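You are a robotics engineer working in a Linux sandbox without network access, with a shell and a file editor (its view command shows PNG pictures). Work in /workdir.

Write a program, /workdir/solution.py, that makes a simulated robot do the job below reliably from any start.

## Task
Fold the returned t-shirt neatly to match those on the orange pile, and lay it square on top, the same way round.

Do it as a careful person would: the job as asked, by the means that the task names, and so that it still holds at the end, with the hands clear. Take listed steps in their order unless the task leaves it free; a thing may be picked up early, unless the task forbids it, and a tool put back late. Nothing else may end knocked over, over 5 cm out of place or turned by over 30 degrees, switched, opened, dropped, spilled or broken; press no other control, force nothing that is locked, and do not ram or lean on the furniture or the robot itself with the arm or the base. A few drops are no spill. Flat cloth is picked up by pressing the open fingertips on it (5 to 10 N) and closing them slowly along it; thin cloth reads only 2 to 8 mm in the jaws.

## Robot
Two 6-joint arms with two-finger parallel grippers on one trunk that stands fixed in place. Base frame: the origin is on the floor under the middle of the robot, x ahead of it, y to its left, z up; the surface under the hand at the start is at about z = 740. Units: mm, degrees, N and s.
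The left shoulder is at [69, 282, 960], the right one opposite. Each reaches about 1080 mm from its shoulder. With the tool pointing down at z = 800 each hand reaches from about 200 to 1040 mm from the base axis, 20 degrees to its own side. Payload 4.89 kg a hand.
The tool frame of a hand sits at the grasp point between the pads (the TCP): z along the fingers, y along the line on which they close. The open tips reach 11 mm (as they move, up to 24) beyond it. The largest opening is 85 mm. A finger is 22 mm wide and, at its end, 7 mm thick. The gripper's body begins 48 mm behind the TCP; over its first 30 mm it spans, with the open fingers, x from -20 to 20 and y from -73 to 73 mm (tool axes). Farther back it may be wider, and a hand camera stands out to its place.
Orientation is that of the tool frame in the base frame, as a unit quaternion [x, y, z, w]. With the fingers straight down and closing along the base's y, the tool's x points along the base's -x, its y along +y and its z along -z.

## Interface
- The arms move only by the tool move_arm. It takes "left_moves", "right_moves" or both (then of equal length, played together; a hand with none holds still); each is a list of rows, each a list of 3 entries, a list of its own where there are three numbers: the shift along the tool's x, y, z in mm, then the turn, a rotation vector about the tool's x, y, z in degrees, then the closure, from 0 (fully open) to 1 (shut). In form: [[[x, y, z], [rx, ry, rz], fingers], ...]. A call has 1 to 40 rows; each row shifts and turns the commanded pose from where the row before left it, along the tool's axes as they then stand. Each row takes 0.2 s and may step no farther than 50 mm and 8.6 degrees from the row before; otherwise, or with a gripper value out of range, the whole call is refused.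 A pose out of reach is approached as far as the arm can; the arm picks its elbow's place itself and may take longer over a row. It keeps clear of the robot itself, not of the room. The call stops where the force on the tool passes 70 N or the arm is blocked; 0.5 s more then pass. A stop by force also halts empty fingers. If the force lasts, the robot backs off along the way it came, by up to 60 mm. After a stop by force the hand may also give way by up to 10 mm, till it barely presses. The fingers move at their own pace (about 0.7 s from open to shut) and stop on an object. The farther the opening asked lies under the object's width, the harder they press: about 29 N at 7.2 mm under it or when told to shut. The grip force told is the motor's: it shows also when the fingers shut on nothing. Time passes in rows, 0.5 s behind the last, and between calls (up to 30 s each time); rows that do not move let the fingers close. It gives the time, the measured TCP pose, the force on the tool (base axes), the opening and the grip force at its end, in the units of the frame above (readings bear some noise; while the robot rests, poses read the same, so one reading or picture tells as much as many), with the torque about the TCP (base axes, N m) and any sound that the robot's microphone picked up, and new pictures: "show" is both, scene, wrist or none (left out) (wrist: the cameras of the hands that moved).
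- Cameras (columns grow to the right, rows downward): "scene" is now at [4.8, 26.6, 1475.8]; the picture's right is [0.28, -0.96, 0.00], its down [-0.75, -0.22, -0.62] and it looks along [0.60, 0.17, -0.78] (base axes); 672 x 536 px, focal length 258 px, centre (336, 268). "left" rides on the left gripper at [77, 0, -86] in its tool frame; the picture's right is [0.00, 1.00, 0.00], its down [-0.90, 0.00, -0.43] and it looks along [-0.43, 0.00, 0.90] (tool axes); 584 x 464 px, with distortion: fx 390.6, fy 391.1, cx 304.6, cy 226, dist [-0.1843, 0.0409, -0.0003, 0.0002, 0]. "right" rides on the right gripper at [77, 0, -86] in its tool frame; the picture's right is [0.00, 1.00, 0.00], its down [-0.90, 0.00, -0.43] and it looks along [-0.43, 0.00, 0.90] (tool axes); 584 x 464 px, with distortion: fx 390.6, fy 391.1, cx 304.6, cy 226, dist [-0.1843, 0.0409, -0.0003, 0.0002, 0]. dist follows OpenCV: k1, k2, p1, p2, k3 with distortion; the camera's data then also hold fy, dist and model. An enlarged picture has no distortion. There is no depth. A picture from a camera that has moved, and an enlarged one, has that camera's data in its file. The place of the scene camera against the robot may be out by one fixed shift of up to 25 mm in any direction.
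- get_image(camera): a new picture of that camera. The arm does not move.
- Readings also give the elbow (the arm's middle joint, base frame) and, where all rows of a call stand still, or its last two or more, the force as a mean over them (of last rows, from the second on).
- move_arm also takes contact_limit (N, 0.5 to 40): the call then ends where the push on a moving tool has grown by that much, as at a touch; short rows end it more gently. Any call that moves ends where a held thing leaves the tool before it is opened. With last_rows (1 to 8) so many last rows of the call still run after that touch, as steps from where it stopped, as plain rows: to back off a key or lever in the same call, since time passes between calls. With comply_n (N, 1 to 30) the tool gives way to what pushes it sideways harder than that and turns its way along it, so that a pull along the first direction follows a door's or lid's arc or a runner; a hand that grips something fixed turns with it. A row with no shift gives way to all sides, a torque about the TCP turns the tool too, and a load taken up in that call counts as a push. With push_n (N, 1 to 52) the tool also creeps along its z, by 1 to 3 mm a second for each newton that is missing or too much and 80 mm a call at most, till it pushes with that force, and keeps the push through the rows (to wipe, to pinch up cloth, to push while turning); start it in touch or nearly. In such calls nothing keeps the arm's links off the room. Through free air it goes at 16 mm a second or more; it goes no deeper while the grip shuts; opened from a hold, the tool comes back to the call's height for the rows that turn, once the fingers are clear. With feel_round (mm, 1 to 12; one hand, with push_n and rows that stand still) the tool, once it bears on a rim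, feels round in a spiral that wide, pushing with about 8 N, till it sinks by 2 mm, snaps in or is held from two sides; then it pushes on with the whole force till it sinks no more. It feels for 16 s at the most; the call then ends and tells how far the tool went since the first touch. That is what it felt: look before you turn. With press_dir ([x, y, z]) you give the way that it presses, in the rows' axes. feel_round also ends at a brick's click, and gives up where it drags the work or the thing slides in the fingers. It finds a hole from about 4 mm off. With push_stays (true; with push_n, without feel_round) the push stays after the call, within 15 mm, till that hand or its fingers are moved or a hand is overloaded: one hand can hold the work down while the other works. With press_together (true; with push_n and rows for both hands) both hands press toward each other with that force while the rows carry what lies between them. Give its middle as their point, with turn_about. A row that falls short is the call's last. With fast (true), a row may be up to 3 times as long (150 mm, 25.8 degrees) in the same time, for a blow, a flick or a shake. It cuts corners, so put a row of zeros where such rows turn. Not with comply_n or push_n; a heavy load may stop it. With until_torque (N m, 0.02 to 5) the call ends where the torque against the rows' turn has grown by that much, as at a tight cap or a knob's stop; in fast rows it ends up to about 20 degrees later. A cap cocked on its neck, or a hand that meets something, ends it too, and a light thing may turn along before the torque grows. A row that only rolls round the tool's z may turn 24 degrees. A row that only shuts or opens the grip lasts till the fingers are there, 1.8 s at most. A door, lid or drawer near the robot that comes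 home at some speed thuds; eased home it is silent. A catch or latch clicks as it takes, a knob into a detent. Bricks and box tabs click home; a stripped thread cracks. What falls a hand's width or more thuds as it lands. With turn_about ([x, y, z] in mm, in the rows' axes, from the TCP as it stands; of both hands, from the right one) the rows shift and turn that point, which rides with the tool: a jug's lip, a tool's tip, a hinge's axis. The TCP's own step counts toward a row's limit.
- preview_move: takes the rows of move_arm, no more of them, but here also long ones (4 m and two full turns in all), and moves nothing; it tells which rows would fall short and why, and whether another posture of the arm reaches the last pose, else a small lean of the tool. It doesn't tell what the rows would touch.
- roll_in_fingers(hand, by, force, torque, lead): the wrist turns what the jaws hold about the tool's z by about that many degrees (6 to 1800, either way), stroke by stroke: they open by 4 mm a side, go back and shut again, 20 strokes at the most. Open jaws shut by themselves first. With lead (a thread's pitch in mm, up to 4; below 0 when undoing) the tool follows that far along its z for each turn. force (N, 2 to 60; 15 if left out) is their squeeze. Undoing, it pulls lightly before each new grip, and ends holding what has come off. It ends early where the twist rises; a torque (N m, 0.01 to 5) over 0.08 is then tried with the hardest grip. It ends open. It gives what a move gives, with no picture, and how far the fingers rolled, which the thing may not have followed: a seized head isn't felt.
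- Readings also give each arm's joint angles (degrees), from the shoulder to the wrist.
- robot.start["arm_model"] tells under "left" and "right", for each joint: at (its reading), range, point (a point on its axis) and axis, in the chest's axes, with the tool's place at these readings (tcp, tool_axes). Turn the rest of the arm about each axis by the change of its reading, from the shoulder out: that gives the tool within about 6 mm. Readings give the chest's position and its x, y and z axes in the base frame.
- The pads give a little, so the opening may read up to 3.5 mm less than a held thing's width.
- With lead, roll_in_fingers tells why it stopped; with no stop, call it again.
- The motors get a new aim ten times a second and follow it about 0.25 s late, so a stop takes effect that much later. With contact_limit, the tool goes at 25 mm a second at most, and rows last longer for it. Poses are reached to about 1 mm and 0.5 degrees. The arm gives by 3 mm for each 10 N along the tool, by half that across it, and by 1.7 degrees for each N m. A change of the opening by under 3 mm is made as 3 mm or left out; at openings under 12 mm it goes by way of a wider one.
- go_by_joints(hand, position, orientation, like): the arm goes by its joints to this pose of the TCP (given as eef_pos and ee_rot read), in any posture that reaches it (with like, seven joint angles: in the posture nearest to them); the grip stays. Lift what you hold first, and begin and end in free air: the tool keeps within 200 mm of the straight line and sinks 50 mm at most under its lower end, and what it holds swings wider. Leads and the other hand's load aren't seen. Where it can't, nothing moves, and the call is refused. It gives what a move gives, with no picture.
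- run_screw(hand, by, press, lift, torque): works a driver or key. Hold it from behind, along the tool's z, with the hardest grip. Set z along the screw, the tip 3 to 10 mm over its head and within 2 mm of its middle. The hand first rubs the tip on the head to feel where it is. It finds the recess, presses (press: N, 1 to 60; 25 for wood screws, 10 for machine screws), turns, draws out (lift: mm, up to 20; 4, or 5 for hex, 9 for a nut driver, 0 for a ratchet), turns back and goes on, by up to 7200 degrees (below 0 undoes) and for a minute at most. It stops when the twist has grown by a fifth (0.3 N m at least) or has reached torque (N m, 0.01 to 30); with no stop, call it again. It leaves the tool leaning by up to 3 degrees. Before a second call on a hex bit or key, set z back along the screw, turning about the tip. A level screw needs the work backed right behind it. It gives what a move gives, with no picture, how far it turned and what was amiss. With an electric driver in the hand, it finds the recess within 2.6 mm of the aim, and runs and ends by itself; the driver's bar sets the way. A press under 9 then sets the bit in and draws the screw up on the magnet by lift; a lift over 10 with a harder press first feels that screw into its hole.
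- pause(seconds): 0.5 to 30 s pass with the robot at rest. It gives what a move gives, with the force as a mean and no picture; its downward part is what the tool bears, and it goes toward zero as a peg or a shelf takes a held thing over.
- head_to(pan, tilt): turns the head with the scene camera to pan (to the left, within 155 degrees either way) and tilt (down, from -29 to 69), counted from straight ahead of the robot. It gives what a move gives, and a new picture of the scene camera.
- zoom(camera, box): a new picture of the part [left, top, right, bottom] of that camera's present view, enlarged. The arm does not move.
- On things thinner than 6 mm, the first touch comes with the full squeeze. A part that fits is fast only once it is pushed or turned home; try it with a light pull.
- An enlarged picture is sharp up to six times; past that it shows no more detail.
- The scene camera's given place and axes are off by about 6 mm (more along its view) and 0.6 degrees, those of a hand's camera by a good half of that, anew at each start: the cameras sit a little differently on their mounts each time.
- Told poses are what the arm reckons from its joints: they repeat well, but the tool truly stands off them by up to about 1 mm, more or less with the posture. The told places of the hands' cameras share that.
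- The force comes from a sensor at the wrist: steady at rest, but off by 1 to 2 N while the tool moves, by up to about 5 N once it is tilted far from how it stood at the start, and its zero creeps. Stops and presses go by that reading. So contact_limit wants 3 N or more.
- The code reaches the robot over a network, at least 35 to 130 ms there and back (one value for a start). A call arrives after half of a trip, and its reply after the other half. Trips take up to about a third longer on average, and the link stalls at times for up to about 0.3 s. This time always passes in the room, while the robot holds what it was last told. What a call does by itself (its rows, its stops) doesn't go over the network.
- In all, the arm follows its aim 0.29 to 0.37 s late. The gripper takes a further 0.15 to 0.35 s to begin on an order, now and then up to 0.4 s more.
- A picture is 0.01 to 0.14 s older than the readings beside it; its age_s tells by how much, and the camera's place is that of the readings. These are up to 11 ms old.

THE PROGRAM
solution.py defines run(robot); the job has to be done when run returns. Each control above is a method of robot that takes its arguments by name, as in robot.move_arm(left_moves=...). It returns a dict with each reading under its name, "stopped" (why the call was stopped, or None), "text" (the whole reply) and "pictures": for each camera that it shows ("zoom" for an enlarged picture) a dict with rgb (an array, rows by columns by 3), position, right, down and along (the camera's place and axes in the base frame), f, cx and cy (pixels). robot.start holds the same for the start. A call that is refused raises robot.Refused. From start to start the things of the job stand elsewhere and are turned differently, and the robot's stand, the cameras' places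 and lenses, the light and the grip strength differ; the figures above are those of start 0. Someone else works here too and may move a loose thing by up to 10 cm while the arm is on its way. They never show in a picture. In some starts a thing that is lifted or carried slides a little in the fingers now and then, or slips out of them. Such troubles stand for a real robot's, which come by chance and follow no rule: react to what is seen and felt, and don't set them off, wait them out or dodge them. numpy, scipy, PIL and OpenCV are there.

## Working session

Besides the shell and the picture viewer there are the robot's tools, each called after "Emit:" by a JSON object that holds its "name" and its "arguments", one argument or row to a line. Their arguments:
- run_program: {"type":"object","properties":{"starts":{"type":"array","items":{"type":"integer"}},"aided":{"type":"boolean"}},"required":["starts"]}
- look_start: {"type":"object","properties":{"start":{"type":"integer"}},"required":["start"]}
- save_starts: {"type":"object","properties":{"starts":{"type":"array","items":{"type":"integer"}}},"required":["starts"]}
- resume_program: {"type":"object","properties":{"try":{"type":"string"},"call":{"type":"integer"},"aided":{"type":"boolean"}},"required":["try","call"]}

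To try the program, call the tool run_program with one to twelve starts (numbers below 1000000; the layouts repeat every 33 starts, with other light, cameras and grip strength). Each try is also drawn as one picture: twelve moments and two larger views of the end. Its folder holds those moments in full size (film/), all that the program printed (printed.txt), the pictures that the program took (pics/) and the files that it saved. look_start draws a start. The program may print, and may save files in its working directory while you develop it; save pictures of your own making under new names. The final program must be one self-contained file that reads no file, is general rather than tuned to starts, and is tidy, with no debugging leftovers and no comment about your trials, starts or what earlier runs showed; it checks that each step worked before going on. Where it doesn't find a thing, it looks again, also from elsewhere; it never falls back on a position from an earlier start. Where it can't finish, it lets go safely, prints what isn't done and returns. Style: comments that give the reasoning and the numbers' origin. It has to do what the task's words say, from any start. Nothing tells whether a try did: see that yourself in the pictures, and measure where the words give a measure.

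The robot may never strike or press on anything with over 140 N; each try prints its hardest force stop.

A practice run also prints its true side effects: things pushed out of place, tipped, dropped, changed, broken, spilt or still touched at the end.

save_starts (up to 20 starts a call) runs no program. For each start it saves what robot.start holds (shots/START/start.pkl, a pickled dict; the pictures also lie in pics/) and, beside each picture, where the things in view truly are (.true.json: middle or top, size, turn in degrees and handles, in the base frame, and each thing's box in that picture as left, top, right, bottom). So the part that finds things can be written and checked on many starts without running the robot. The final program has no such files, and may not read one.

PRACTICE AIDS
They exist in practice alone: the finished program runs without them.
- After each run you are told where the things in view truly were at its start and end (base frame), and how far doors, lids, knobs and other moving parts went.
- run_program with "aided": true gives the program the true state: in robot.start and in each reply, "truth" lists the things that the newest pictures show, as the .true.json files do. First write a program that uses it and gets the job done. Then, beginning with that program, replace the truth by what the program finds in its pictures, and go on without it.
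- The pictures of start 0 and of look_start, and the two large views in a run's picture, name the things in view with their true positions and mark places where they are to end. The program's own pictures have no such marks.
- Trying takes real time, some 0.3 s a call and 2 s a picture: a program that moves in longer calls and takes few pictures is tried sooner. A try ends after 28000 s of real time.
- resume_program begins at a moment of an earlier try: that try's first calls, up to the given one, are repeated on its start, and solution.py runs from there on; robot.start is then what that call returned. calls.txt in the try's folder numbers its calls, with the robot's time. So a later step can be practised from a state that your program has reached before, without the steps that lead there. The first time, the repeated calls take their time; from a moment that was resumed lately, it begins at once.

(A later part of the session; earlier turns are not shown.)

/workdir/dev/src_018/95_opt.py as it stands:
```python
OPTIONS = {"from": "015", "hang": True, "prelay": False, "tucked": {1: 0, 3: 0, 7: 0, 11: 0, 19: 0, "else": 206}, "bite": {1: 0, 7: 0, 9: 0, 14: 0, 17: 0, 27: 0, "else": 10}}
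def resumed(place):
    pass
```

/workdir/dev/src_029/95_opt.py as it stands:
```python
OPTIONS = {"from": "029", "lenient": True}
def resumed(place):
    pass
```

View /workdir/out/a.png

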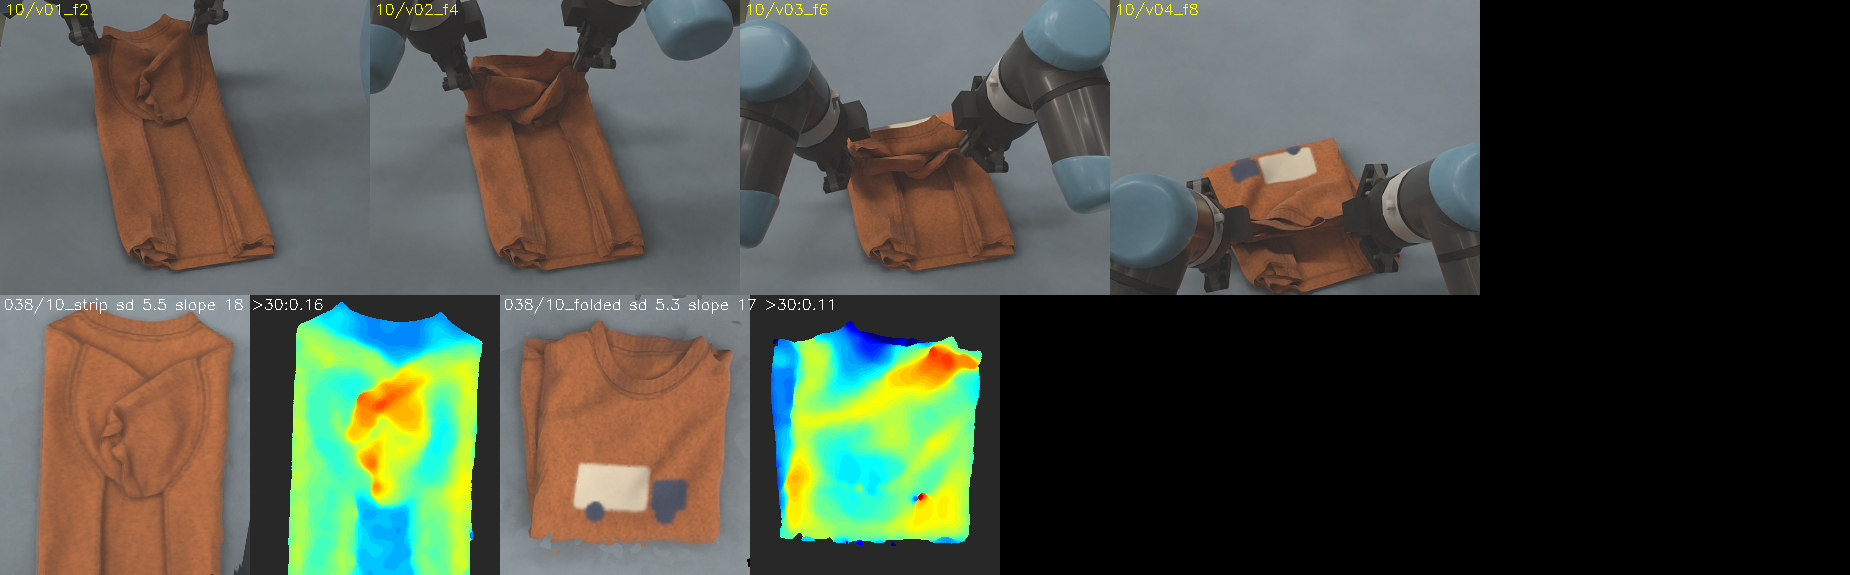

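```bash
cd /workdir; ls src; wc -l src/*; cat src/95_opt.py; cat src/60_fold.py
```

```text
00_head.py
10_arms.py
20_vision.py
30_shirt.py
40_job.py
50_spread.py
60_fold.py
70_stack.py
80_run.py
90_dev.py
95_opt.py
   57 src/00_head.py
  191 src/10_arms.py
  160 src/20_vision.py
  110 src/30_shirt.py
  294 src/40_job.py
  200 src/50_spread.py
  143 src/60_fold.py
  124 src/70_stack.py
   50 src/80_run.py
  143 src/90_dev.py
    7 src/95_opt.py
 1479 total
OPTIONS = {"from": "029", "lenient": True, "film": True}
def resumed(place):
    f = strip_state(place)
    near = f.perform(f.fold_over)
    packet = Stacking(place).look_at_packet(near)
    relief(place, "folded", packet.centre, 0, packet.axis)
    peek(place, "end", packet.centre)

# ---------------------------------------------------------------- folding

class Folding:
    """Folds the shirt that lies on its face: both sides in, then the upper half over the lower."""
    RISE, EARLY = 0.35, 0.9

    def __init__(self, place, view, cloth):
        self.place = place
        self.arms = place.arms
        self.view, self.cloth, self.body = view, cloth, Body(cloth, Hem(cloth).up)
        self.half = self.body.width / 2
        self.length, self.width = place.pile.length + MARGIN, place.pile.width + MARGIN

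    def look(self):
        self.view = self.place.look(self.place.centre, height=10)
        log_view(self.place, self.view, "body", [])  #DBG
        log_state(self.place, "body")  #DBG
        self.cloth = self.place.shirt_in(self.view)
        self.body = Body(self.cloth, self.body.axis)

    def perform(self, step, *arguments):
        """A pinch that misses may drag the cloth, so the step is then planned anew, deeper in."""
        for deeper in (0, 5, 10):
            try:
                return step(*arguments, deeper)
            except Missed as miss:
                print(f"Trying again: {miss}.")
                log("MISSED", miss)  #DBG
                self.place.release(HANDS)
                self.look()
        raise Setback("the shirt could not be pinched for a fold")

    def turn_over(self, ends, rise, lean, height, early=0.0):
        """Carry the held edge over to the end places and let it go there.

        The arc is only rise times as high as a half circle, so that the cloth rolls over without
        pulling at what lies. The fingers end pointing back, so that the edge falls out flat.
        """
        paths = {}
        for hand, end in ends.items():
            start = self.arms.pose[hand]
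            chord = end - start[:2]
            paths[hand] = [start + pose(chord * (1 - np.cos(np.pi * t)) / 2,
                                        (height - start[2]) * t
                                        + rise * norm(chord) / 2 * np.sin(np.pi * t)
                                        * (1 + early * np.cos(np.pi * t)),
                                        0, -unit(chord) * lean * t)
                           for t in np.linspace(0, 1, 11)[1:]]
        if DEV.get("film"): paths = film(self.place, paths)  #DBG
        self.arms.move(paths, step=36)
        self.place.release(HANDS)

    def take_side(self, side, deeper, ends_of):
        """Pinch one side by its hem corner and its sleeve. Returns where each hand is to go."""
        cloth, body = self.cloth, self.body
        outward = SIDE[side] * left_of(body.axis)
        hem = edge(cloth, body.point(SIDE[side] * (body.width / 2 - 35), 0), -body.axis, 20)
        corner = edge(cloth, hem + 18 * body.axis, outward, 16)
        sleeve = edge(cloth, corner + 305 * body.axis + 45 * outward, outward, 110)
        spots = np.array([corner - 6 * outward, sleeve - 8 * outward]) - deeper * outward
        ends = ends_of(spots)
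        # The sleeve is the farther of the two; it goes to the arm that has more reach to spare.
        far = max(HANDS, key=lambda hand: 40 * (hand == side) + min(
            arm_plane(hand, pose(spots[1], 0))[1],
            arm_plane(hand, pose(ends[1], 0, 0, 15 * outward))[1]))
        hands = OTHER[far], far
        log("side", side, "far", far, np.round(spots).tolist(), np.round(ends).tolist())  #DBG
        self.place.pinch({hand: (pinch_pose(hand, spot, outward), -outward)
                          for hand, spot in zip(hands, spots)}, self.view, tries=1)
        return dict(zip(hands, ends))

    def draw_aside(self, side, deeper):
        """Drag the shirt to one side: a sleeve tucked under the other side stays and unrolls."""
        pull = DRAW * SIDE[side] * left_of(self.body.axis)
        ends = self.take_side(side, deeper, lambda spots: spots + pull)
        # Far out to a side, a wrist that leans farther still would meet the other arm.
        cramped = max(abs(end[1]) for end in ends.values()) > 420
        self.turn_over(ends, rise=0.1, lean=20 if cramped else 35, height=12)

    def fold_side(self, side, deeper):
        """Fold one side in, along a line parallel to that from mid-hem to mid-neck."""
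        # The middle of the hem is found from this side's edge, as the other may be folded in.
        hem_middle = self.body.point(SIDE[side] * (self.body.width / 2 - self.half), 0)
        outward = SIDE[side] * left_of(unit(self.body.neck.mean(0) - hem_middle))
        # The fold comes to lie inside the mirror line, by half of what its roll takes up.
        line = self.width / 2 + 15
        ends = self.take_side(side, deeper, lambda spots: spots - 2 * np.outer(
            (spots - hem_middle) @ outward - line, outward))
        self.turn_over(ends, rise=0.6, lean=35, height=16)

    def fold_over(self, deeper):
        """Fold the upper half onto the lower one, which brings the chest and the collar on top.

        Returns about where the middle of the packet then lies.
        """
        arms, strip = self.arms, self.body
        neck_across, neck_up = strip.local(strip.neck)
        skew = (neck_up[0] - neck_up[1]) / (neck_across[0] - neck_across[1])
        # The roll takes up 18 mm of the upper half's length.
        fold = neck_up.mean() - self.length - 18
        # Leaning back at the end, the hands need room before the trunk.
        pull = np.clip(490 - strip.foot[0], 20, 70)
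        grips, pulls, ends = {}, {}, {}
        for hand in HANDS:
            across = max(strip.width / 2 - 16, 69) * SIDE[hand]
            shoulder = edge(self.cloth, strip.point(across, strip.length), strip.axis, 18)
            up = strip.local(shoulder)[1] - 11 - deeper
            # So close together, the hands lean apart to leave room for their wrists.
            grips[hand] = pinch_pose(hand, strip.point(across, up), strip.axis,
                                     -90 * SIDE[hand], -12 * SIDE[hand]), -strip.axis
            # Drawing the shoulder that lags a little farther squares a strip that lies askew.
            lag = -skew * across
            pulls[hand] = (pull + lag) * strip.axis
            # The roll and the cloth gathered in the jaws take up 44 mm of the mirrored length.
            ends[hand] = strip.point(across + 3 * SIDE[hand], pull + 2 * fold - (up + lag) + 44)
        self.place.pinch(grips, self.view, thickness=25, tries=1)
        arms.move({hand: raised(shifted(arms.pose[hand], pulls[hand]), 12) for hand in HANDS},
                  step=25)
        self.turn_over(ends, rise=self.RISE, lean=40, height=26, early=self.EARLY)
        return strip.point(0, pull + fold - self.length / 2)

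    def fold(self):
        """Returns where the packet lies, face up and with its fold away from the robot."""
        self.body.check(SHIRT_WIDTH, 15, "the open shirt")
        # Sleeves that are tucked in would make a lump; spread out, they end 245 from the middle.
        across = self.body.local(PLAN[self.cloth])[0]
        log("tips", across.max().round(), across.min().round())  #DBG
        if min(across.max(), -across.min()) < 215:
            for side in (self.place.roomy_side, OTHER[self.place.roomy_side]):
                self.perform(self.draw_aside, side)
                self.look()
                self.body.check(SHIRT_WIDTH, 18, "the open shirt")
                across = self.body.local(PLAN[self.cloth])[0]; log("tips", across.max().round(), across.min().round())  #DBG
            self.half = self.body.width / 2

        self.perform(self.fold_side, "left")
        self.look()
        self.body.check(self.half + self.width / 2, 25, "the first fold")
        self.perform(self.fold_side, "right")
        self.look()
        self.body.check(self.width, 20, "the second fold")
        return self.perform(self.fold_over)
```

```bash
cd /workdir; cat src/00_head.py src/70_stack.py src/80_run.py
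```

```text
"""Fold the returned t-shirt and lay it on the pile.

Units are mm, degrees and N. Places are (x, y) in the base frame; heights count from the table.
"""
import re
from contextlib import suppress

import cv2
import numpy as np
from scipy import ndimage
from scipy.spatial.transform import Rotation

HANDS = ("left", "right")
SIDE = {"left": 1, "right": -1}
OTHER = {"left": "right", "right": "left"}
TABLE_Z = 740.0


class Setback(Exception):
    """A step did not work. The shirt is looked at afresh and taken up again."""


class Missed(Setback):
    """A pinch came up empty, or the cloth was no longer where it had been seen."""


class GiveUp(Exception):
    """The job cannot be finished."""


def vec(*values):
    return np.array(values, float)


def norm(v):
    return float(np.linalg.norm(v))


def unit(v):
    return np.asarray(v, float) / max(norm(v), 1e-9)


def heading(v):
    return float(np.degrees(np.arctan2(v[1], v[0])))


def towards(angle):
    return vec(np.cos(np.radians(angle)), np.sin(np.radians(angle)))


def left_of(v):
    return vec(-v[1], v[0])


def wrap(angle):
    return (angle + 180) % 360 - 180


# ---------------------------------------------------------------- onto the pile

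class Stacking:
    """Brings the packet onto the pile with the one hand that reaches it.

    Hanging free from one pinch, the packet would buckle and its sides would swing open. So it is
    slid over the table till it lies in line behind the pile's collar end, and drawn over that end
    by the middle of its fold: every layer then trails, and nothing can catch on the pile.
    """
    GAP = 40.0  # between the pile and the packet behind it, for a finger
    THICKNESS = 27.0  # of the packet, at the print

    def __init__(self, place):
        self.place = place
        self.arms = place.arms
        self.hand = place.carrier

    def look_at_packet(self, near):
        packet = self.place.look_at_stack(near, self.THICKNESS)
        log_packet(self.place, packet, "packet")  #DBG
        flaw = packet.flaw(self.place.pile) if packet else "does not show its chest"
        if flaw and DEV.get("lenient") and packet: log("FLAW", flaw); flaw = None  #DBG
        if flaw:
            raise Setback(f"the folded shirt {flaw}")
        return packet

    def slide(self, packet, way, turn):
        """Press lightly on the packet, and take its middle along a list of places.

        Cloth slides more easily on the table than on cloth, so it moves as one piece. It makes
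        the turn on the first leg.
        """
        hand, arms = self.hand, self.arms
        if abs(turn) > 30:
            # Starting half the turn back keeps the wrist's roll in the middle of its range.
            end = pose(way[-1], 0, turn / 2)
        else:
            # With the jaws square to the arm, the hand can lean out and keep both tips down.
            plane = arm_plane(hand, pose(way[-1], 0))[0]
            end = pinch_pose(hand, way[-1], left_of(towards(plane)), plane)
        start = pose(packet.centre, 0, end[3] - turn,
                     norm(end[4:]) * towards(heading(end[4:]) - turn))
        arms.move({hand: [raised(start, 150), raised(start, 40)]}, opening=85.0)
        if not arms.move({hand: raised(start, -20)}, step=5, contact_limit=3):
            raise Setback("the fingers met no table")
        path = [pose(spot, arms.pose[hand][2], end[3], end[4:]) for spot in way]
        arms.move({hand: path}, step=25)
        arms.move({hand: raised(path[-1], 120)})

    def line_up(self, packet):
        """Slide the packet behind the pile, and look at both again till they are in line."""
        place = self.place
        for _ in range(6):
            # The pile slides easily, and may have been moved since it was measured.
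            if not place.measure_pile(place.pile.centre, place.pile.height):
                raise Setback("the pile is not where it was")
            pile = place.pile
            behind = pile.point(0, pile.length + self.GAP + packet.length / 2)
            aside = pile.local(packet.centre)[0]
            turn = wrap(heading(pile.axis) - heading(packet.axis))
            log("off", np.round(np.subtract(pile.local(packet.centre), pile.local(behind))), "turn %.1f" % turn)  #DBG
            if norm(packet.centre - behind) < 14 and abs(turn) < 6:
                return packet
            # From beside its place, the packet passes clear of the pile's corner.
            beside = behind + np.clip(aside, -pile.width - 70, pile.width + 70) * left_of(pile.axis)
            way = [(packet.centre + beside) / 2] if abs(turn) > 30 else [beside, behind]
            self.slide(packet, way, turn)
            packet = self.look_at_packet(way[-1])
        raise Setback("the folded shirt does not slide into place")

    def draw_on(self, packet):
        place, hand, pile = self.place, self.hand, self.place.pile
        grip = pinch_pose(hand, packet.point(0, 6), packet.axis, -90 * SIDE[hand])
        place.pinch({hand: (grip, packet.axis)}, packet.view, thickness=pile.height)
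        yaw = grip[3] + wrap(heading(pile.axis) - heading(packet.axis))
        # At 80 mm the corners of the fold, which droop by 50, pass well over the pile. The hand
        # comes down on an arc about the collar end, which keeps the packet taut. Its fingers end
        # pointing back, so that the fold unrolls forward when it is let go.
        stations = ((pile.length + self.GAP, 80, 0), (170, 80, 0), (80, 80, 15), (40, 48, 28),
                    (15, 18, 35))
        self.arms.move({hand: [pose(pile.point(0, up), pile.height + height, yaw, lean * pile.axis)
                               for up, height, lean in stations]}, step=25)
        place.release([hand])

    def pat(self, stack):
        """Press the folds flat with the open fingertips; the cloth keeps most of the crease."""
        hand, pile = self.hand, self.place.pile
        rim = pile.width / 2 - 10
        # The tips are 85 mm apart and 22 wide: five pats do a line from the fold to the shoulder.
        spots = [(across, up) for across in (-50, 50, -rim, rim) for up in range(58, 155, 24)]
        spots += [(across, 58) for across in (25, 0, -25)]
        path = []
        for spot in spots:
            p = pinch_pose(hand, pile.point(*spot), pile.axis, -90 * SIDE[hand])
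            # Open tips end 11 mm short of shut ones: just the thickness of the pressed packet.
            path += [raised(p, pile.height + height) for height in (40, 0, 0, 40)]
        self.arms.move({hand: raised(path[0], 60)}, opening=85.0)
        self.arms.move({hand: path + [raised(path[-1], 60)]}, step=25)

    def look_at_pile(self):
        """The shirt on the pile. Raises a setback unless it lies there as it should."""
        pile = self.place.pile
        stack = self.place.look_at_stack(pile.centre, pile.height + self.THICKNESS)
        log_stack(self.place, stack)  #DBG
        if not stack:
            flaw = "does not lie face up on the pile"
        # The two are of one colour, so their joint outline tells whether the edges agree.
        elif pile.overhang(stack.cloth) > 20 + MARGIN / 2 or stack.axis @ pile.axis < 0.9:
            flaw = "is not square on the pile"
        else:
            flaw = stack.flaw(pile)
        if flaw and DEV.get("lenient"): log("FLAW", flaw); flaw = None  #DBG
        if flaw:
            raise Setback(f"the shirt {flaw}")
        return stack

    def stack(self, near):
        packet = self.look_at_packet(near)
        relief(self.place, "folded", packet.centre, 0, packet.axis)  #DBG
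        self.draw_on(self.line_up(packet))
        self.pat(self.look_at_pile())
        self.look_at_pile()
        relief(self.place, "final", self.place.pile.centre, self.place.pile.height, self.place.pile.axis); side_view(self.place)  #DBG

# ---------------------------------------------------------------- the job

ATTEMPTS = 6


def survey(place):
    """Returns where the returned shirt lies."""
    for _ in range(3):
        try:
            return place.survey()
        except Setback as setback:
            print(f"Looking again: {setback}.")
            log("SETBACK", setback)  #DBG
            place.withdraw(HANDS)
    raise GiveUp("the shirt and the pile were not found")


def fold_and_stack(place):
    near = survey(place)
    dev_save(place)  #DBG
    spreading = Spreading(place)
    for attempt in range(ATTEMPTS):
        try:
            # A shirt whose hem lies free needs only to be laid again, unless that has just failed.
            view, cloth = spreading.spread(near, trust_hem=attempt % 2 == 1)
            Stacking(place).stack(Folding(place, view, cloth).fold())
            return
        except Setback as setback:
            reason = str(setback)
        print(f"Setback: {reason}.")
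        log("SETBACK", reason)  #DBG
        place.put_down()
        near = place.centre
    raise GiveUp(reason)


def run(robot):
    dev_begin(robot)  #DBG
    place = Workplace(robot)
    if dev_resume(place): return  #DBG
    try:
        fold_and_stack(place)
        print("The shirt is folded and lies square on the pile.")
    except GiveUp as reason:
        print(f"Not done: the shirt is not neatly folded on the pile, because {reason}.")
    finally:
        with suppress(GiveUp):
            place.put_down()
```

```bash
cd /workdir; cat src/10_arms.py src/20_vision.py src/30_shirt.py
```

```text
# ---------------------------------------------------------------- arms

TIP = 22.0  # nearly shut fingertips reach this far beyond the TCP
FINGERS_DOWN = Rotation.from_quat([0, 1, 0, 0])
TOUCHED = "as much as was asked"  # how move_arm words its reasons for a stop
SHIFTED = "left the tool"


def pose(place, height, yaw=0.0, lean=(0.0, 0.0)):
    """Where the fingertips are and how the hand stands.

    At yaw 0 the jaws close along y and the camera is on the robot's side. The lean is the
    level direction in which the fingers point, as long as their angle from the vertical.
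    """
    return vec(place[0], place[1], height, yaw, lean[0], lean[1])


def tool_frame(p):
    """TCP and tool rotation of a pose."""
    rotation = Rotation.from_rotvec([p[5], -p[4], 0], degrees=True)
    rotation = rotation * Rotation.from_euler("z", p[3], degrees=True) * FINGERS_DOWN
    return vec(p[0], p[1], TABLE_Z + p[2]) - rotation.apply([0, 0, TIP]), rotation


def wrist_of(hand, p):
    """The wrist, 242 behind the TCP, as seen from the shoulder, and the fingers' direction.

    These lengths and those in arm_plane are from robot.start["arm_model"].
    """
    tcp, rotation = tool_frame(p)
    fingers = rotation.apply([0, 0, 1])
    return tcp - 242 * fingers - vec(60, 420 * SIDE[hand], 960), fingers


def arm_plane(hand, p):
    """Heading of the arm's plane, and the reach that is left over at this pose.

    Upper arm and forearm are 817 long together; the wrist's offsets are 133.3 and 99.7.
    """
    wrist, fingers = wrist_of(hand, p)
    angle = heading(wrist) + SIDE[hand] * np.degrees(np.arcsin(min(1.0, 133.3 / norm(wrist[:2]))))
    normal = np.append(-left_of(towards(angle)), 0)
    forearm_end = wrist - 99.7 * unit(np.cross(normal, fingers))
    return angle, 817 - norm(forearm_end - normal * (forearm_end @ normal))


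def in_reach(hand, p):
    """Not too far, with a little to spare, and not so near that the arm meets its own shoulder."""
    return arm_plane(hand, p)[1] >= 10 and norm(wrist_of(hand, p)[0][:2]) >= 285


def leaned_into_reach(hand, p, most=80):
    """The pose with the least added lean, outward or inward, that the arm reaches."""
    if in_reach(hand, p):
        return p
    plane, spare = arm_plane(hand, p)
    way = towards(plane) if spare < 10 else -unit(wrist_of(hand, p)[0][:2])
    for angle in range(1, most + 1):
        leaned = p + pose((0, 0), 0, 0, angle * way)
        if in_reach(hand, leaned):
            return leaned
    raise Setback("a place is out of reach")


class Arms:
    """Moves the hands through absolute poses, which move_arm wants as relative rows."""

    def __init__(self, robot):
        self.robot = robot
        self.reading = robot.start
        self.opening = {hand: 85.0 for hand in HANDS}
        self.holding = set()
        self.pose = {}  # as wished, before any lean that the reach adds
        self.aim = {}   # as last commanded
        for hand in HANDS:
            self.adopt(hand)

    def measured(self, hand):
        return (vec(*self.reading[hand + "_eef_pos"]),
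                Rotation.from_quat(self.reading[hand + "_ee_rot"]))

    def adopt(self, hand):
        """Go on from where the hand really is, as the robot does after a move that fell short."""
        tcp, rotation = self.aim[hand] = self.measured(hand)
        fingers = rotation.apply([0, 0, 1])
        lean = unit(fingers[:2]) * np.degrees(np.arccos(np.clip(-fingers[2], -1, 1)))
        upright = Rotation.from_rotvec([-lean[1], lean[0], 0], degrees=True) * rotation
        tip = tcp + TIP * fingers
        self.pose[hand] = pose(tip, tip[2] - TABLE_Z, 0, lean)
        plane = arm_plane(hand, self.pose[hand])[0]
        self.pose[hand][3] = plane + wrap(heading(upright.apply([0, 1, 0])) - 90 - plane)

    def place(self, hand):
        return self.pose[hand][:2].copy()

    def at_height(self, hand, height):
        p = self.pose[hand].copy()
        p[2] = height
        return p

    def rows_along(self, paths, step):
        """Cut the hands' paths into equally many frames, none too far from the one before."""
        frames = {hand: [] for hand in paths}
        begin = {hand: self.pose[hand] for hand in paths}
        for i in range(max(map(len, paths.values()))):
            end = {hand: path[min(i, len(path) - 1)] for hand, path in paths.items()}
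            count, excess = 0, 1.0
            while excess >= 1:
                count = max(count + 1, int(count * excess))
                if count > 200:
                    raise Setback("the arm finds no smooth way")
                part, excess = {}, 0.0
                for hand in paths:
                    wishes = np.linspace(begin[hand], end[hand], count + 1)[1:]
                    part[hand] = [(p, *tool_frame(leaned_into_reach(hand, p))) for p in wishes]
                    tcp, rotation = frames[hand][-1][1:] if frames[hand] else self.aim[hand]
                    for _, next_tcp, next_rotation in part[hand]:
                        turn = np.degrees((rotation.inv() * next_rotation).magnitude())
                        excess = max(excess, norm(next_tcp - tcp) / step, turn / 8.4)
                        tcp, rotation = next_tcp, next_rotation
            for hand in paths:
                frames[hand] += part[hand]
            begin = end
        return frames

    def move(self, paths, step=48, rest=0, opening=None, **options):
        """Play a pose, or a list of poses, for each hand named. Tells whether a touch ended it.

        step is the longest row in mm, so it sets the speed; rest adds rows that stand still.
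        """
        paths = {hand: np.atleast_2d(path) for hand, path in paths.items()}
        if opening is not None:
            self.opening.update(dict.fromkeys(paths, opening))
            self.holding -= set(paths)
        for _ in range(12):
            frames = {hand: rows + rows[-1:] * rest
                      for hand, rows in self.rows_along(paths, step).items()}
            stop, done = self.play({hand: rows[:40] for hand, rows in frames.items()}, options)
            for hand in sorted(self.holding):
                if not self.has_cloth(hand):
                    self.holding.discard(hand)
                    raise Setback(f"the {hand} hand lost the cloth")
            if TOUCHED in stop:
                return True
            # Cloth that only shifts in the jaws also ends a call; then the move goes on.
            if stop and SHIFTED not in stop:
                raise Setback(f"a move was cut short: {stop}")
            paths = {hand: [wish for wish, _, _ in rows[done:]] for hand, rows in frames.items()}
            if not any(paths.values()):
                return False
        raise Setback("a move does not come to its end")

    def play(self, frames, options):
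        """One call of move_arm. Returns why it stopped, if it did, and how many rows it finished."""
        begin = {hand: (self.pose[hand], self.aim[hand][0]) for hand in frames}
        moves = {}
        for hand in frames:
            rows = moves[hand + "_moves"] = []
            for self.pose[hand], tcp, rotation in frames[hand]:
                last_tcp, back = self.aim[hand][0], self.aim[hand][1].inv()
                rows.append([back.apply(tcp - last_tcp).tolist(),
                             (back * rotation).as_rotvec(degrees=True).tolist(),
                             1 - self.opening[hand] / 85])
                self.aim[hand] = tcp, rotation
        try:
            self.reading = self.robot.move_arm(**moves, **options)
            stop = self.reading["stopped"] or ""
        except self.robot.Refused as refusal:
            stop = f"it was refused ({refusal})"
        log_call(self, frames, stop)  #DBG
        for hand in frames:
            tcp, rotation = self.measured(hand)
            miss = norm(tcp - self.aim[hand][0])
            if TOUCHED in stop:
                # Moves to a touch are straight, and the robot's aim stays on their line.
                line = self.aim[hand][0] - begin[hand][1]
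                part = (tcp - begin[hand][1]) @ line / max(line @ line, 1e-9)
                self.pose[hand] = begin[hand][0] + part * (self.pose[hand] - begin[hand][0])
                self.aim[hand] = tool_frame(leaned_into_reach(hand, self.pose[hand]))
            elif stop or miss > 8 or (rotation.inv() * self.aim[hand][1]).magnitude() > 0.06:
                self.adopt(hand)
                if miss > 20 and not stop:
                    stop = "a hand fell short of its aim"
        row = re.search(r"in row (\d+)", stop)
        return stop, int(row[1]) - 1 if row else len(rows)

    def has_cloth(self, hand):
        """Shut jaws read about 0 when empty, and 2 to 8 mm with cloth between them."""
        return self.reading[hand + "_opening"] > 0.9


# ---------------------------------------------------------------- seeing

CELL = 2.0  # side of a cell of the plan, which covers all that the arms reach
PLAN_ORIGIN = vec(150, -1200)
PLAN = PLAN_ORIGIN + CELL * np.moveaxis(np.indices((550, 1200)), 0, -1)


def cell_of(places):
    return np.rint((np.asarray(places) - PLAN_ORIGIN) / CELL).astype(int)


def value_at(grid, places):
    cells = np.clip(cell_of(places), 0, np.array(grid.shape[:2]) - 1)
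    return grid[cells[..., 0], cells[..., 1]]


def polygon_mask(corners):
    mask = np.zeros(PLAN.shape[:2], np.uint8)
    cv2.fillPoly(mask, [cell_of(corners)[:, ::-1].astype(np.int32)], 1)
    return mask > 0


def grown(mask, by):
    """The mask widened by so many mm all round, or narrowed if negative."""
    size = 2 * int(round(abs(by) / CELL)) + 1
    disc = cv2.getStructuringElement(cv2.MORPH_ELLIPSE, (size, size))
    return (cv2.dilate if by > 0 else cv2.erode)(mask.astype(np.uint8), disc) > 0


def area(mask):
    return float(mask.sum()) * CELL ** 2


def blobs(mask, least_area):
    """The connected parts of a mask, largest first."""
    labels, _ = ndimage.label(mask)
    sizes = np.bincount(labels.ravel())[1:] * CELL ** 2
    return [labels == i + 1 for i in np.argsort(-sizes) if sizes[i] >= least_area]


def to_pixels(picture, x, y):
    """Pixel coordinates of the rays (x, y, 1) in the camera's axes."""
    if picture.get("dist") is not None:
        r2 = np.minimum(x * x + y * y, 2.0)
        stretch = 1 + picture["dist"][0] * r2 + picture["dist"][1] * r2 * r2
        x, y = x * stretch, y * stretch
    return picture["cx"] + picture["f"] * x, picture["cy"] + picture.get("fy", picture["f"]) * y


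def unhidden_pixels(picture):
    """Which pixels show the room: a hand's camera also sees its own two fingers."""
    clear = np.ones(picture["rgb"].shape[:2], np.uint8)
    clear[:3] = clear[-3:] = clear[:, :3] = clear[:, -3:] = 0
    if "opening" in picture:
        inner = picture["opening"] / 2 - 3
        end = 27 - 13 * (picture["opening"] / 85) ** 2
        # Corners of a finger and of its linkage in the tool frame, with a little margin.
        parts = ([(x, y, z) for x in (-13, 13) for y, z in
                  ((inner, end), (inner + 13, end), (inner + 20, -35), (inner, -35))],
                 [(x, y, z) for x in (-19, 19) for y, z in
                  ((inner + 3, -30), (inner + 36, -30), (76, -60), (inner - 9, -60))])
        for part in parts:
            for side in (1, -1):
                x, y, z = (np.array(part) * (1, side, 1) - (77, 0, -86)).T
                depth = 0.90 * z - 0.43 * x
                u, v = to_pixels(picture, y / depth, (-0.90 * x - 0.43 * z) / depth)
                cv2.fillConvexPoly(clear, cv2.convexHull(np.c_[u, v].astype(np.int32)), 0)
    return clear


def sample(picture, points):
    """The colours that a picture shows at these points in space, and where it shows them."""
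    rays = (points - picture["position"]).astype(np.float32)
    depth = np.maximum(rays @ np.float32(picture["along"]), 1)
    u, v = to_pixels(picture, rays @ np.float32(picture["right"]) / depth,
                     rays @ np.float32(picture["down"]) / depth)
    u, v = u.astype(np.float32), v.astype(np.float32)
    smooth = cv2.GaussianBlur(picture["rgb"].astype(np.float32), (0, 0), 0.8)
    seen = cv2.remap(unhidden_pixels(picture), u, v, cv2.INTER_NEAREST) > 0
    return cv2.remap(smooth, u, v, cv2.INTER_LINEAR), seen & (depth > 1)


def redness(rgb):
    """About 0.24 on the orange cloth and under 0.05 on the table, the floor and the print."""
    return (rgb[..., 0] - rgb[..., 1]) / (rgb.sum(-1) + 15)


ORANGE = 0.10


class View:
    """Pictures laid out as one plan, true for things at the given height."""

    def __init__(self, pictures, height=3.0):
        self.pictures = pictures
        points = np.dstack([PLAN, np.full(PLAN.shape[:2], TABLE_Z + height)])
        total = np.zeros(PLAN.shape[:2], np.float32)
        self.rgb = np.zeros(points.shape, np.float32)
        for picture in pictures:
            rgb, seen = sample(picture, points)
            # The steepest view errs least over thick cloth; dark grey is the other gripper.
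            rays = points - picture["position"]
            weight = seen * (rays[..., 2] ** 2 / (rays ** 2).sum(-1)) ** 6
            weight[(rgb.max(-1) < 70) & (np.ptp(rgb, axis=-1) < 12)] *= 1e-3
            self.rgb += rgb * weight[..., None]
            total += weight
        self.seen = total > 0
        self.rgb[self.seen] /= total[self.seen, None]
        self.orange = grown(grown(redness(self.rgb) > ORANGE, -2), 2)
        self.cloth = ndimage.binary_fill_holes(self.orange)


def blueness(rgb):
    """Even all over the table, shadows included, and some 0.08 lower on the floor."""
    return (rgb[..., 2] - rgb[..., 0]) / (rgb.sum(-1) + 15)


class Box:
    """The rectangle that cloth fills, with its axis from the foot end to the collar end.

    The axis is refined from a first guess along the two sides, up to straight mm from the foot.
    """

    def __init__(self, mask, axis, straight=np.inf):
        points = PLAN[mask]
        self.axis = axis
        for _ in range(4):
            along, across = points @ self.axis, points @ left_of(self.axis)
            foot, head = np.percentile(along, (0.15, 99.85))
            # The ends, with their round corners, are left out.
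            stations = np.linspace(foot + 25, min(head - 45, foot + straight), 12)
            slices = [across[abs(along - station) < 5] for station in stations]
            if min(map(len, slices)) == 0:
                raise Setback("the cloth has no even outline")
            sides = np.array([(cut.min(), cut.max()) for cut in slices])
            self.foot = self.axis * foot + left_of(self.axis) * sides.mean()
            slope = np.polyfit(stations, sides.mean(1), 1)[0]
            self.axis = unit(self.axis + slope * left_of(self.axis))
        self.length = head - foot + CELL
        self.width = float(np.mean(sides[:, 1] - sides[:, 0])) + CELL
        self.centre = self.point(0, self.length / 2)
        self.fill = area(mask) / (self.length * self.width)

    def point(self, across, up):
        """The place so far to the left of the axis and up from the foot."""
        return self.foot + across * left_of(self.axis) + up * self.axis

    def local(self, places):
        """The reverse of point."""
        return (places - self.foot) @ left_of(self.axis), (places - self.foot) @ self.axis

    def corners(self):
        return np.array([self.point(side * self.width / 2, end * self.length)
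                         for side, end in ((1, 1), (-1, 1), (-1, 0), (1, 0))])

    def overhang(self, mask):
        """How far the cloth of a mask sticks out over the rectangle."""
        across, up = self.local(PLAN[mask])
        return max(abs(across).max() - self.width / 2, -up.min(), up.max() - self.length)

# ---------------------------------------------------------------- the shirt

# The shirt as measured lying flat; heights up the shirt count from the hem.
SHIRT_LENGTH = 428.0
SHIRT_WIDTH = 315.0
ARMPITS = 250.0
PRINT_AREA = 4900.0
MARGIN = 5.0  # seen from above, the pile's rounded edges make it look this much too small


def extreme(cloth, near, direction, radius):
    """The end of the cloth in a direction, within a radius of a place."""
    points = PLAN[cloth]
    points = points[np.linalg.norm(points - near, axis=1) < radius]
    if len(points) < 20:
        raise Setback("no cloth where an end of the shirt should be")
    reach = points @ direction
    return points[reach > reach.max() - 4].mean(0)


def edge(cloth, through, direction, lane):
    """The end of the cloth in a direction, within a lane so wide through a place."""
    return extreme(cloth & (abs((PLAN - through) @ left_of(direction)) < lane / 2),
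                   through, direction, 130)


def print_on(view, cloth):
    """The print is the only part of the shirt that is not orange."""
    return cloth & ~view.orange


def shows_print(view, cloth):
    return area(print_on(view, cloth)) > PRINT_AREA / 3


class Hem:
    """The end of an outline that is most like the hem: square, and as wide as the shirt.

    up points from it to the collar. Only ends that face the robot within 40 degrees are tried,
    since the two hands must stand side by side to take one.
    """
    BAND = 150.0

    def __init__(self, cloth):
        points = PLAN[cloth]
        self.squareness = -np.inf
        for angle in range(-40, 41):
            up = towards(angle)
            along, across = points @ up, points @ left_of(up)
            foot = np.percentile(along, 0.5)
            band = across[along < foot + self.BAND]
            low, high = np.percentile(band, (0.5, 99.5))
            squareness = len(band) * CELL ** 2 / (self.BAND * max(high - low, 200))
            squareness -= max(abs(high - low - SHIRT_WIDTH) - 15, 0) / 400
            if squareness > self.squareness:
                self.squareness, self.up = squareness, up
                self.corners = sorted((foot * up + side * left_of(up) for side in (low, high)),
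                                      key=lambda corner: -corner[1])
        self.lies_free = self.squareness > 0.92


class Body(Box):
    """The shirt lying at full length, open or with its sides folded in."""

    def __init__(self, cloth, up):
        super().__init__(cloth, up, straight=ARMPITS - 35)
        # The shoulders slope by 30 degrees, so within 15 of the axis a neck point is the end.
        top = self.point(0, self.length)
        self.neck = np.array([extreme(cloth, top, towards(heading(self.axis) + turn), 150)
                              for turn in (15, -15)])

    def check(self, width, slack, name):
        """Tucks and pleats show as a wrong size, or as a neck that is narrow or askew."""
        across, up = self.local(self.neck)
        log(name, "L %.0f W %.0f (%.0f) dir %.1f fill %.2f" % (self.length, self.width, width, heading(self.axis), self.fill), "neck", across.round(), up.round(), "foot", self.foot.round())  #DBG
        if (abs(self.length - SHIRT_LENGTH) > 20 or abs(self.width - width) > slack
                or not 80 < np.ptp(across) < 140 or np.ptp(up) > 25):
            raise Setback(f"{name} does not lie true")


class Stack(Box):
    """Folded cloth that lies face up: the pile, the returned shirt, or the one on the other."""

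    def __init__(self, view, cloth, height):
        self.view, self.cloth, self.height = view, cloth, height
        printed = print_on(view, cloth)
        self.print_area, self.print_at = area(printed), PLAN[printed].mean(0)
        # The print is on the chest, in the half away from the collar.
        collar_side = PLAN[cloth].mean(0) - self.print_at
        angle = cv2.minAreaRect(PLAN[cloth].astype(np.float32))[2]
        super().__init__(cloth, max((towards(angle + turn) for turn in (0, 90, 180, 270)),
                                    key=lambda axis: axis @ collar_side))
        self.is_square = self.fill > 0.87

    def flaw(self, pile):
        """In what this is not folded like the shirts on the pile, if in anything.

        The limits are some 5 mm inside those of the task, for the error of the measurement.
        """
        if max(abs(self.length - pile.length - MARGIN), abs(self.width - pile.width - MARGIN)) > 19:
            return "is not the size of the others"
        if not self.is_square or self.overhang(self.cloth) > 13:
            return "is not square"
        # The print rides with the collar, and a pleat across the chest hides part of it.
        if abs(self.local(self.print_at)[0] - pile.local(pile.print_at)[0]) > 22:
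            return "has its collar off the middle"
        if self.print_area < 0.86 * PRINT_AREA:
            return "is not smooth"
        return None
```

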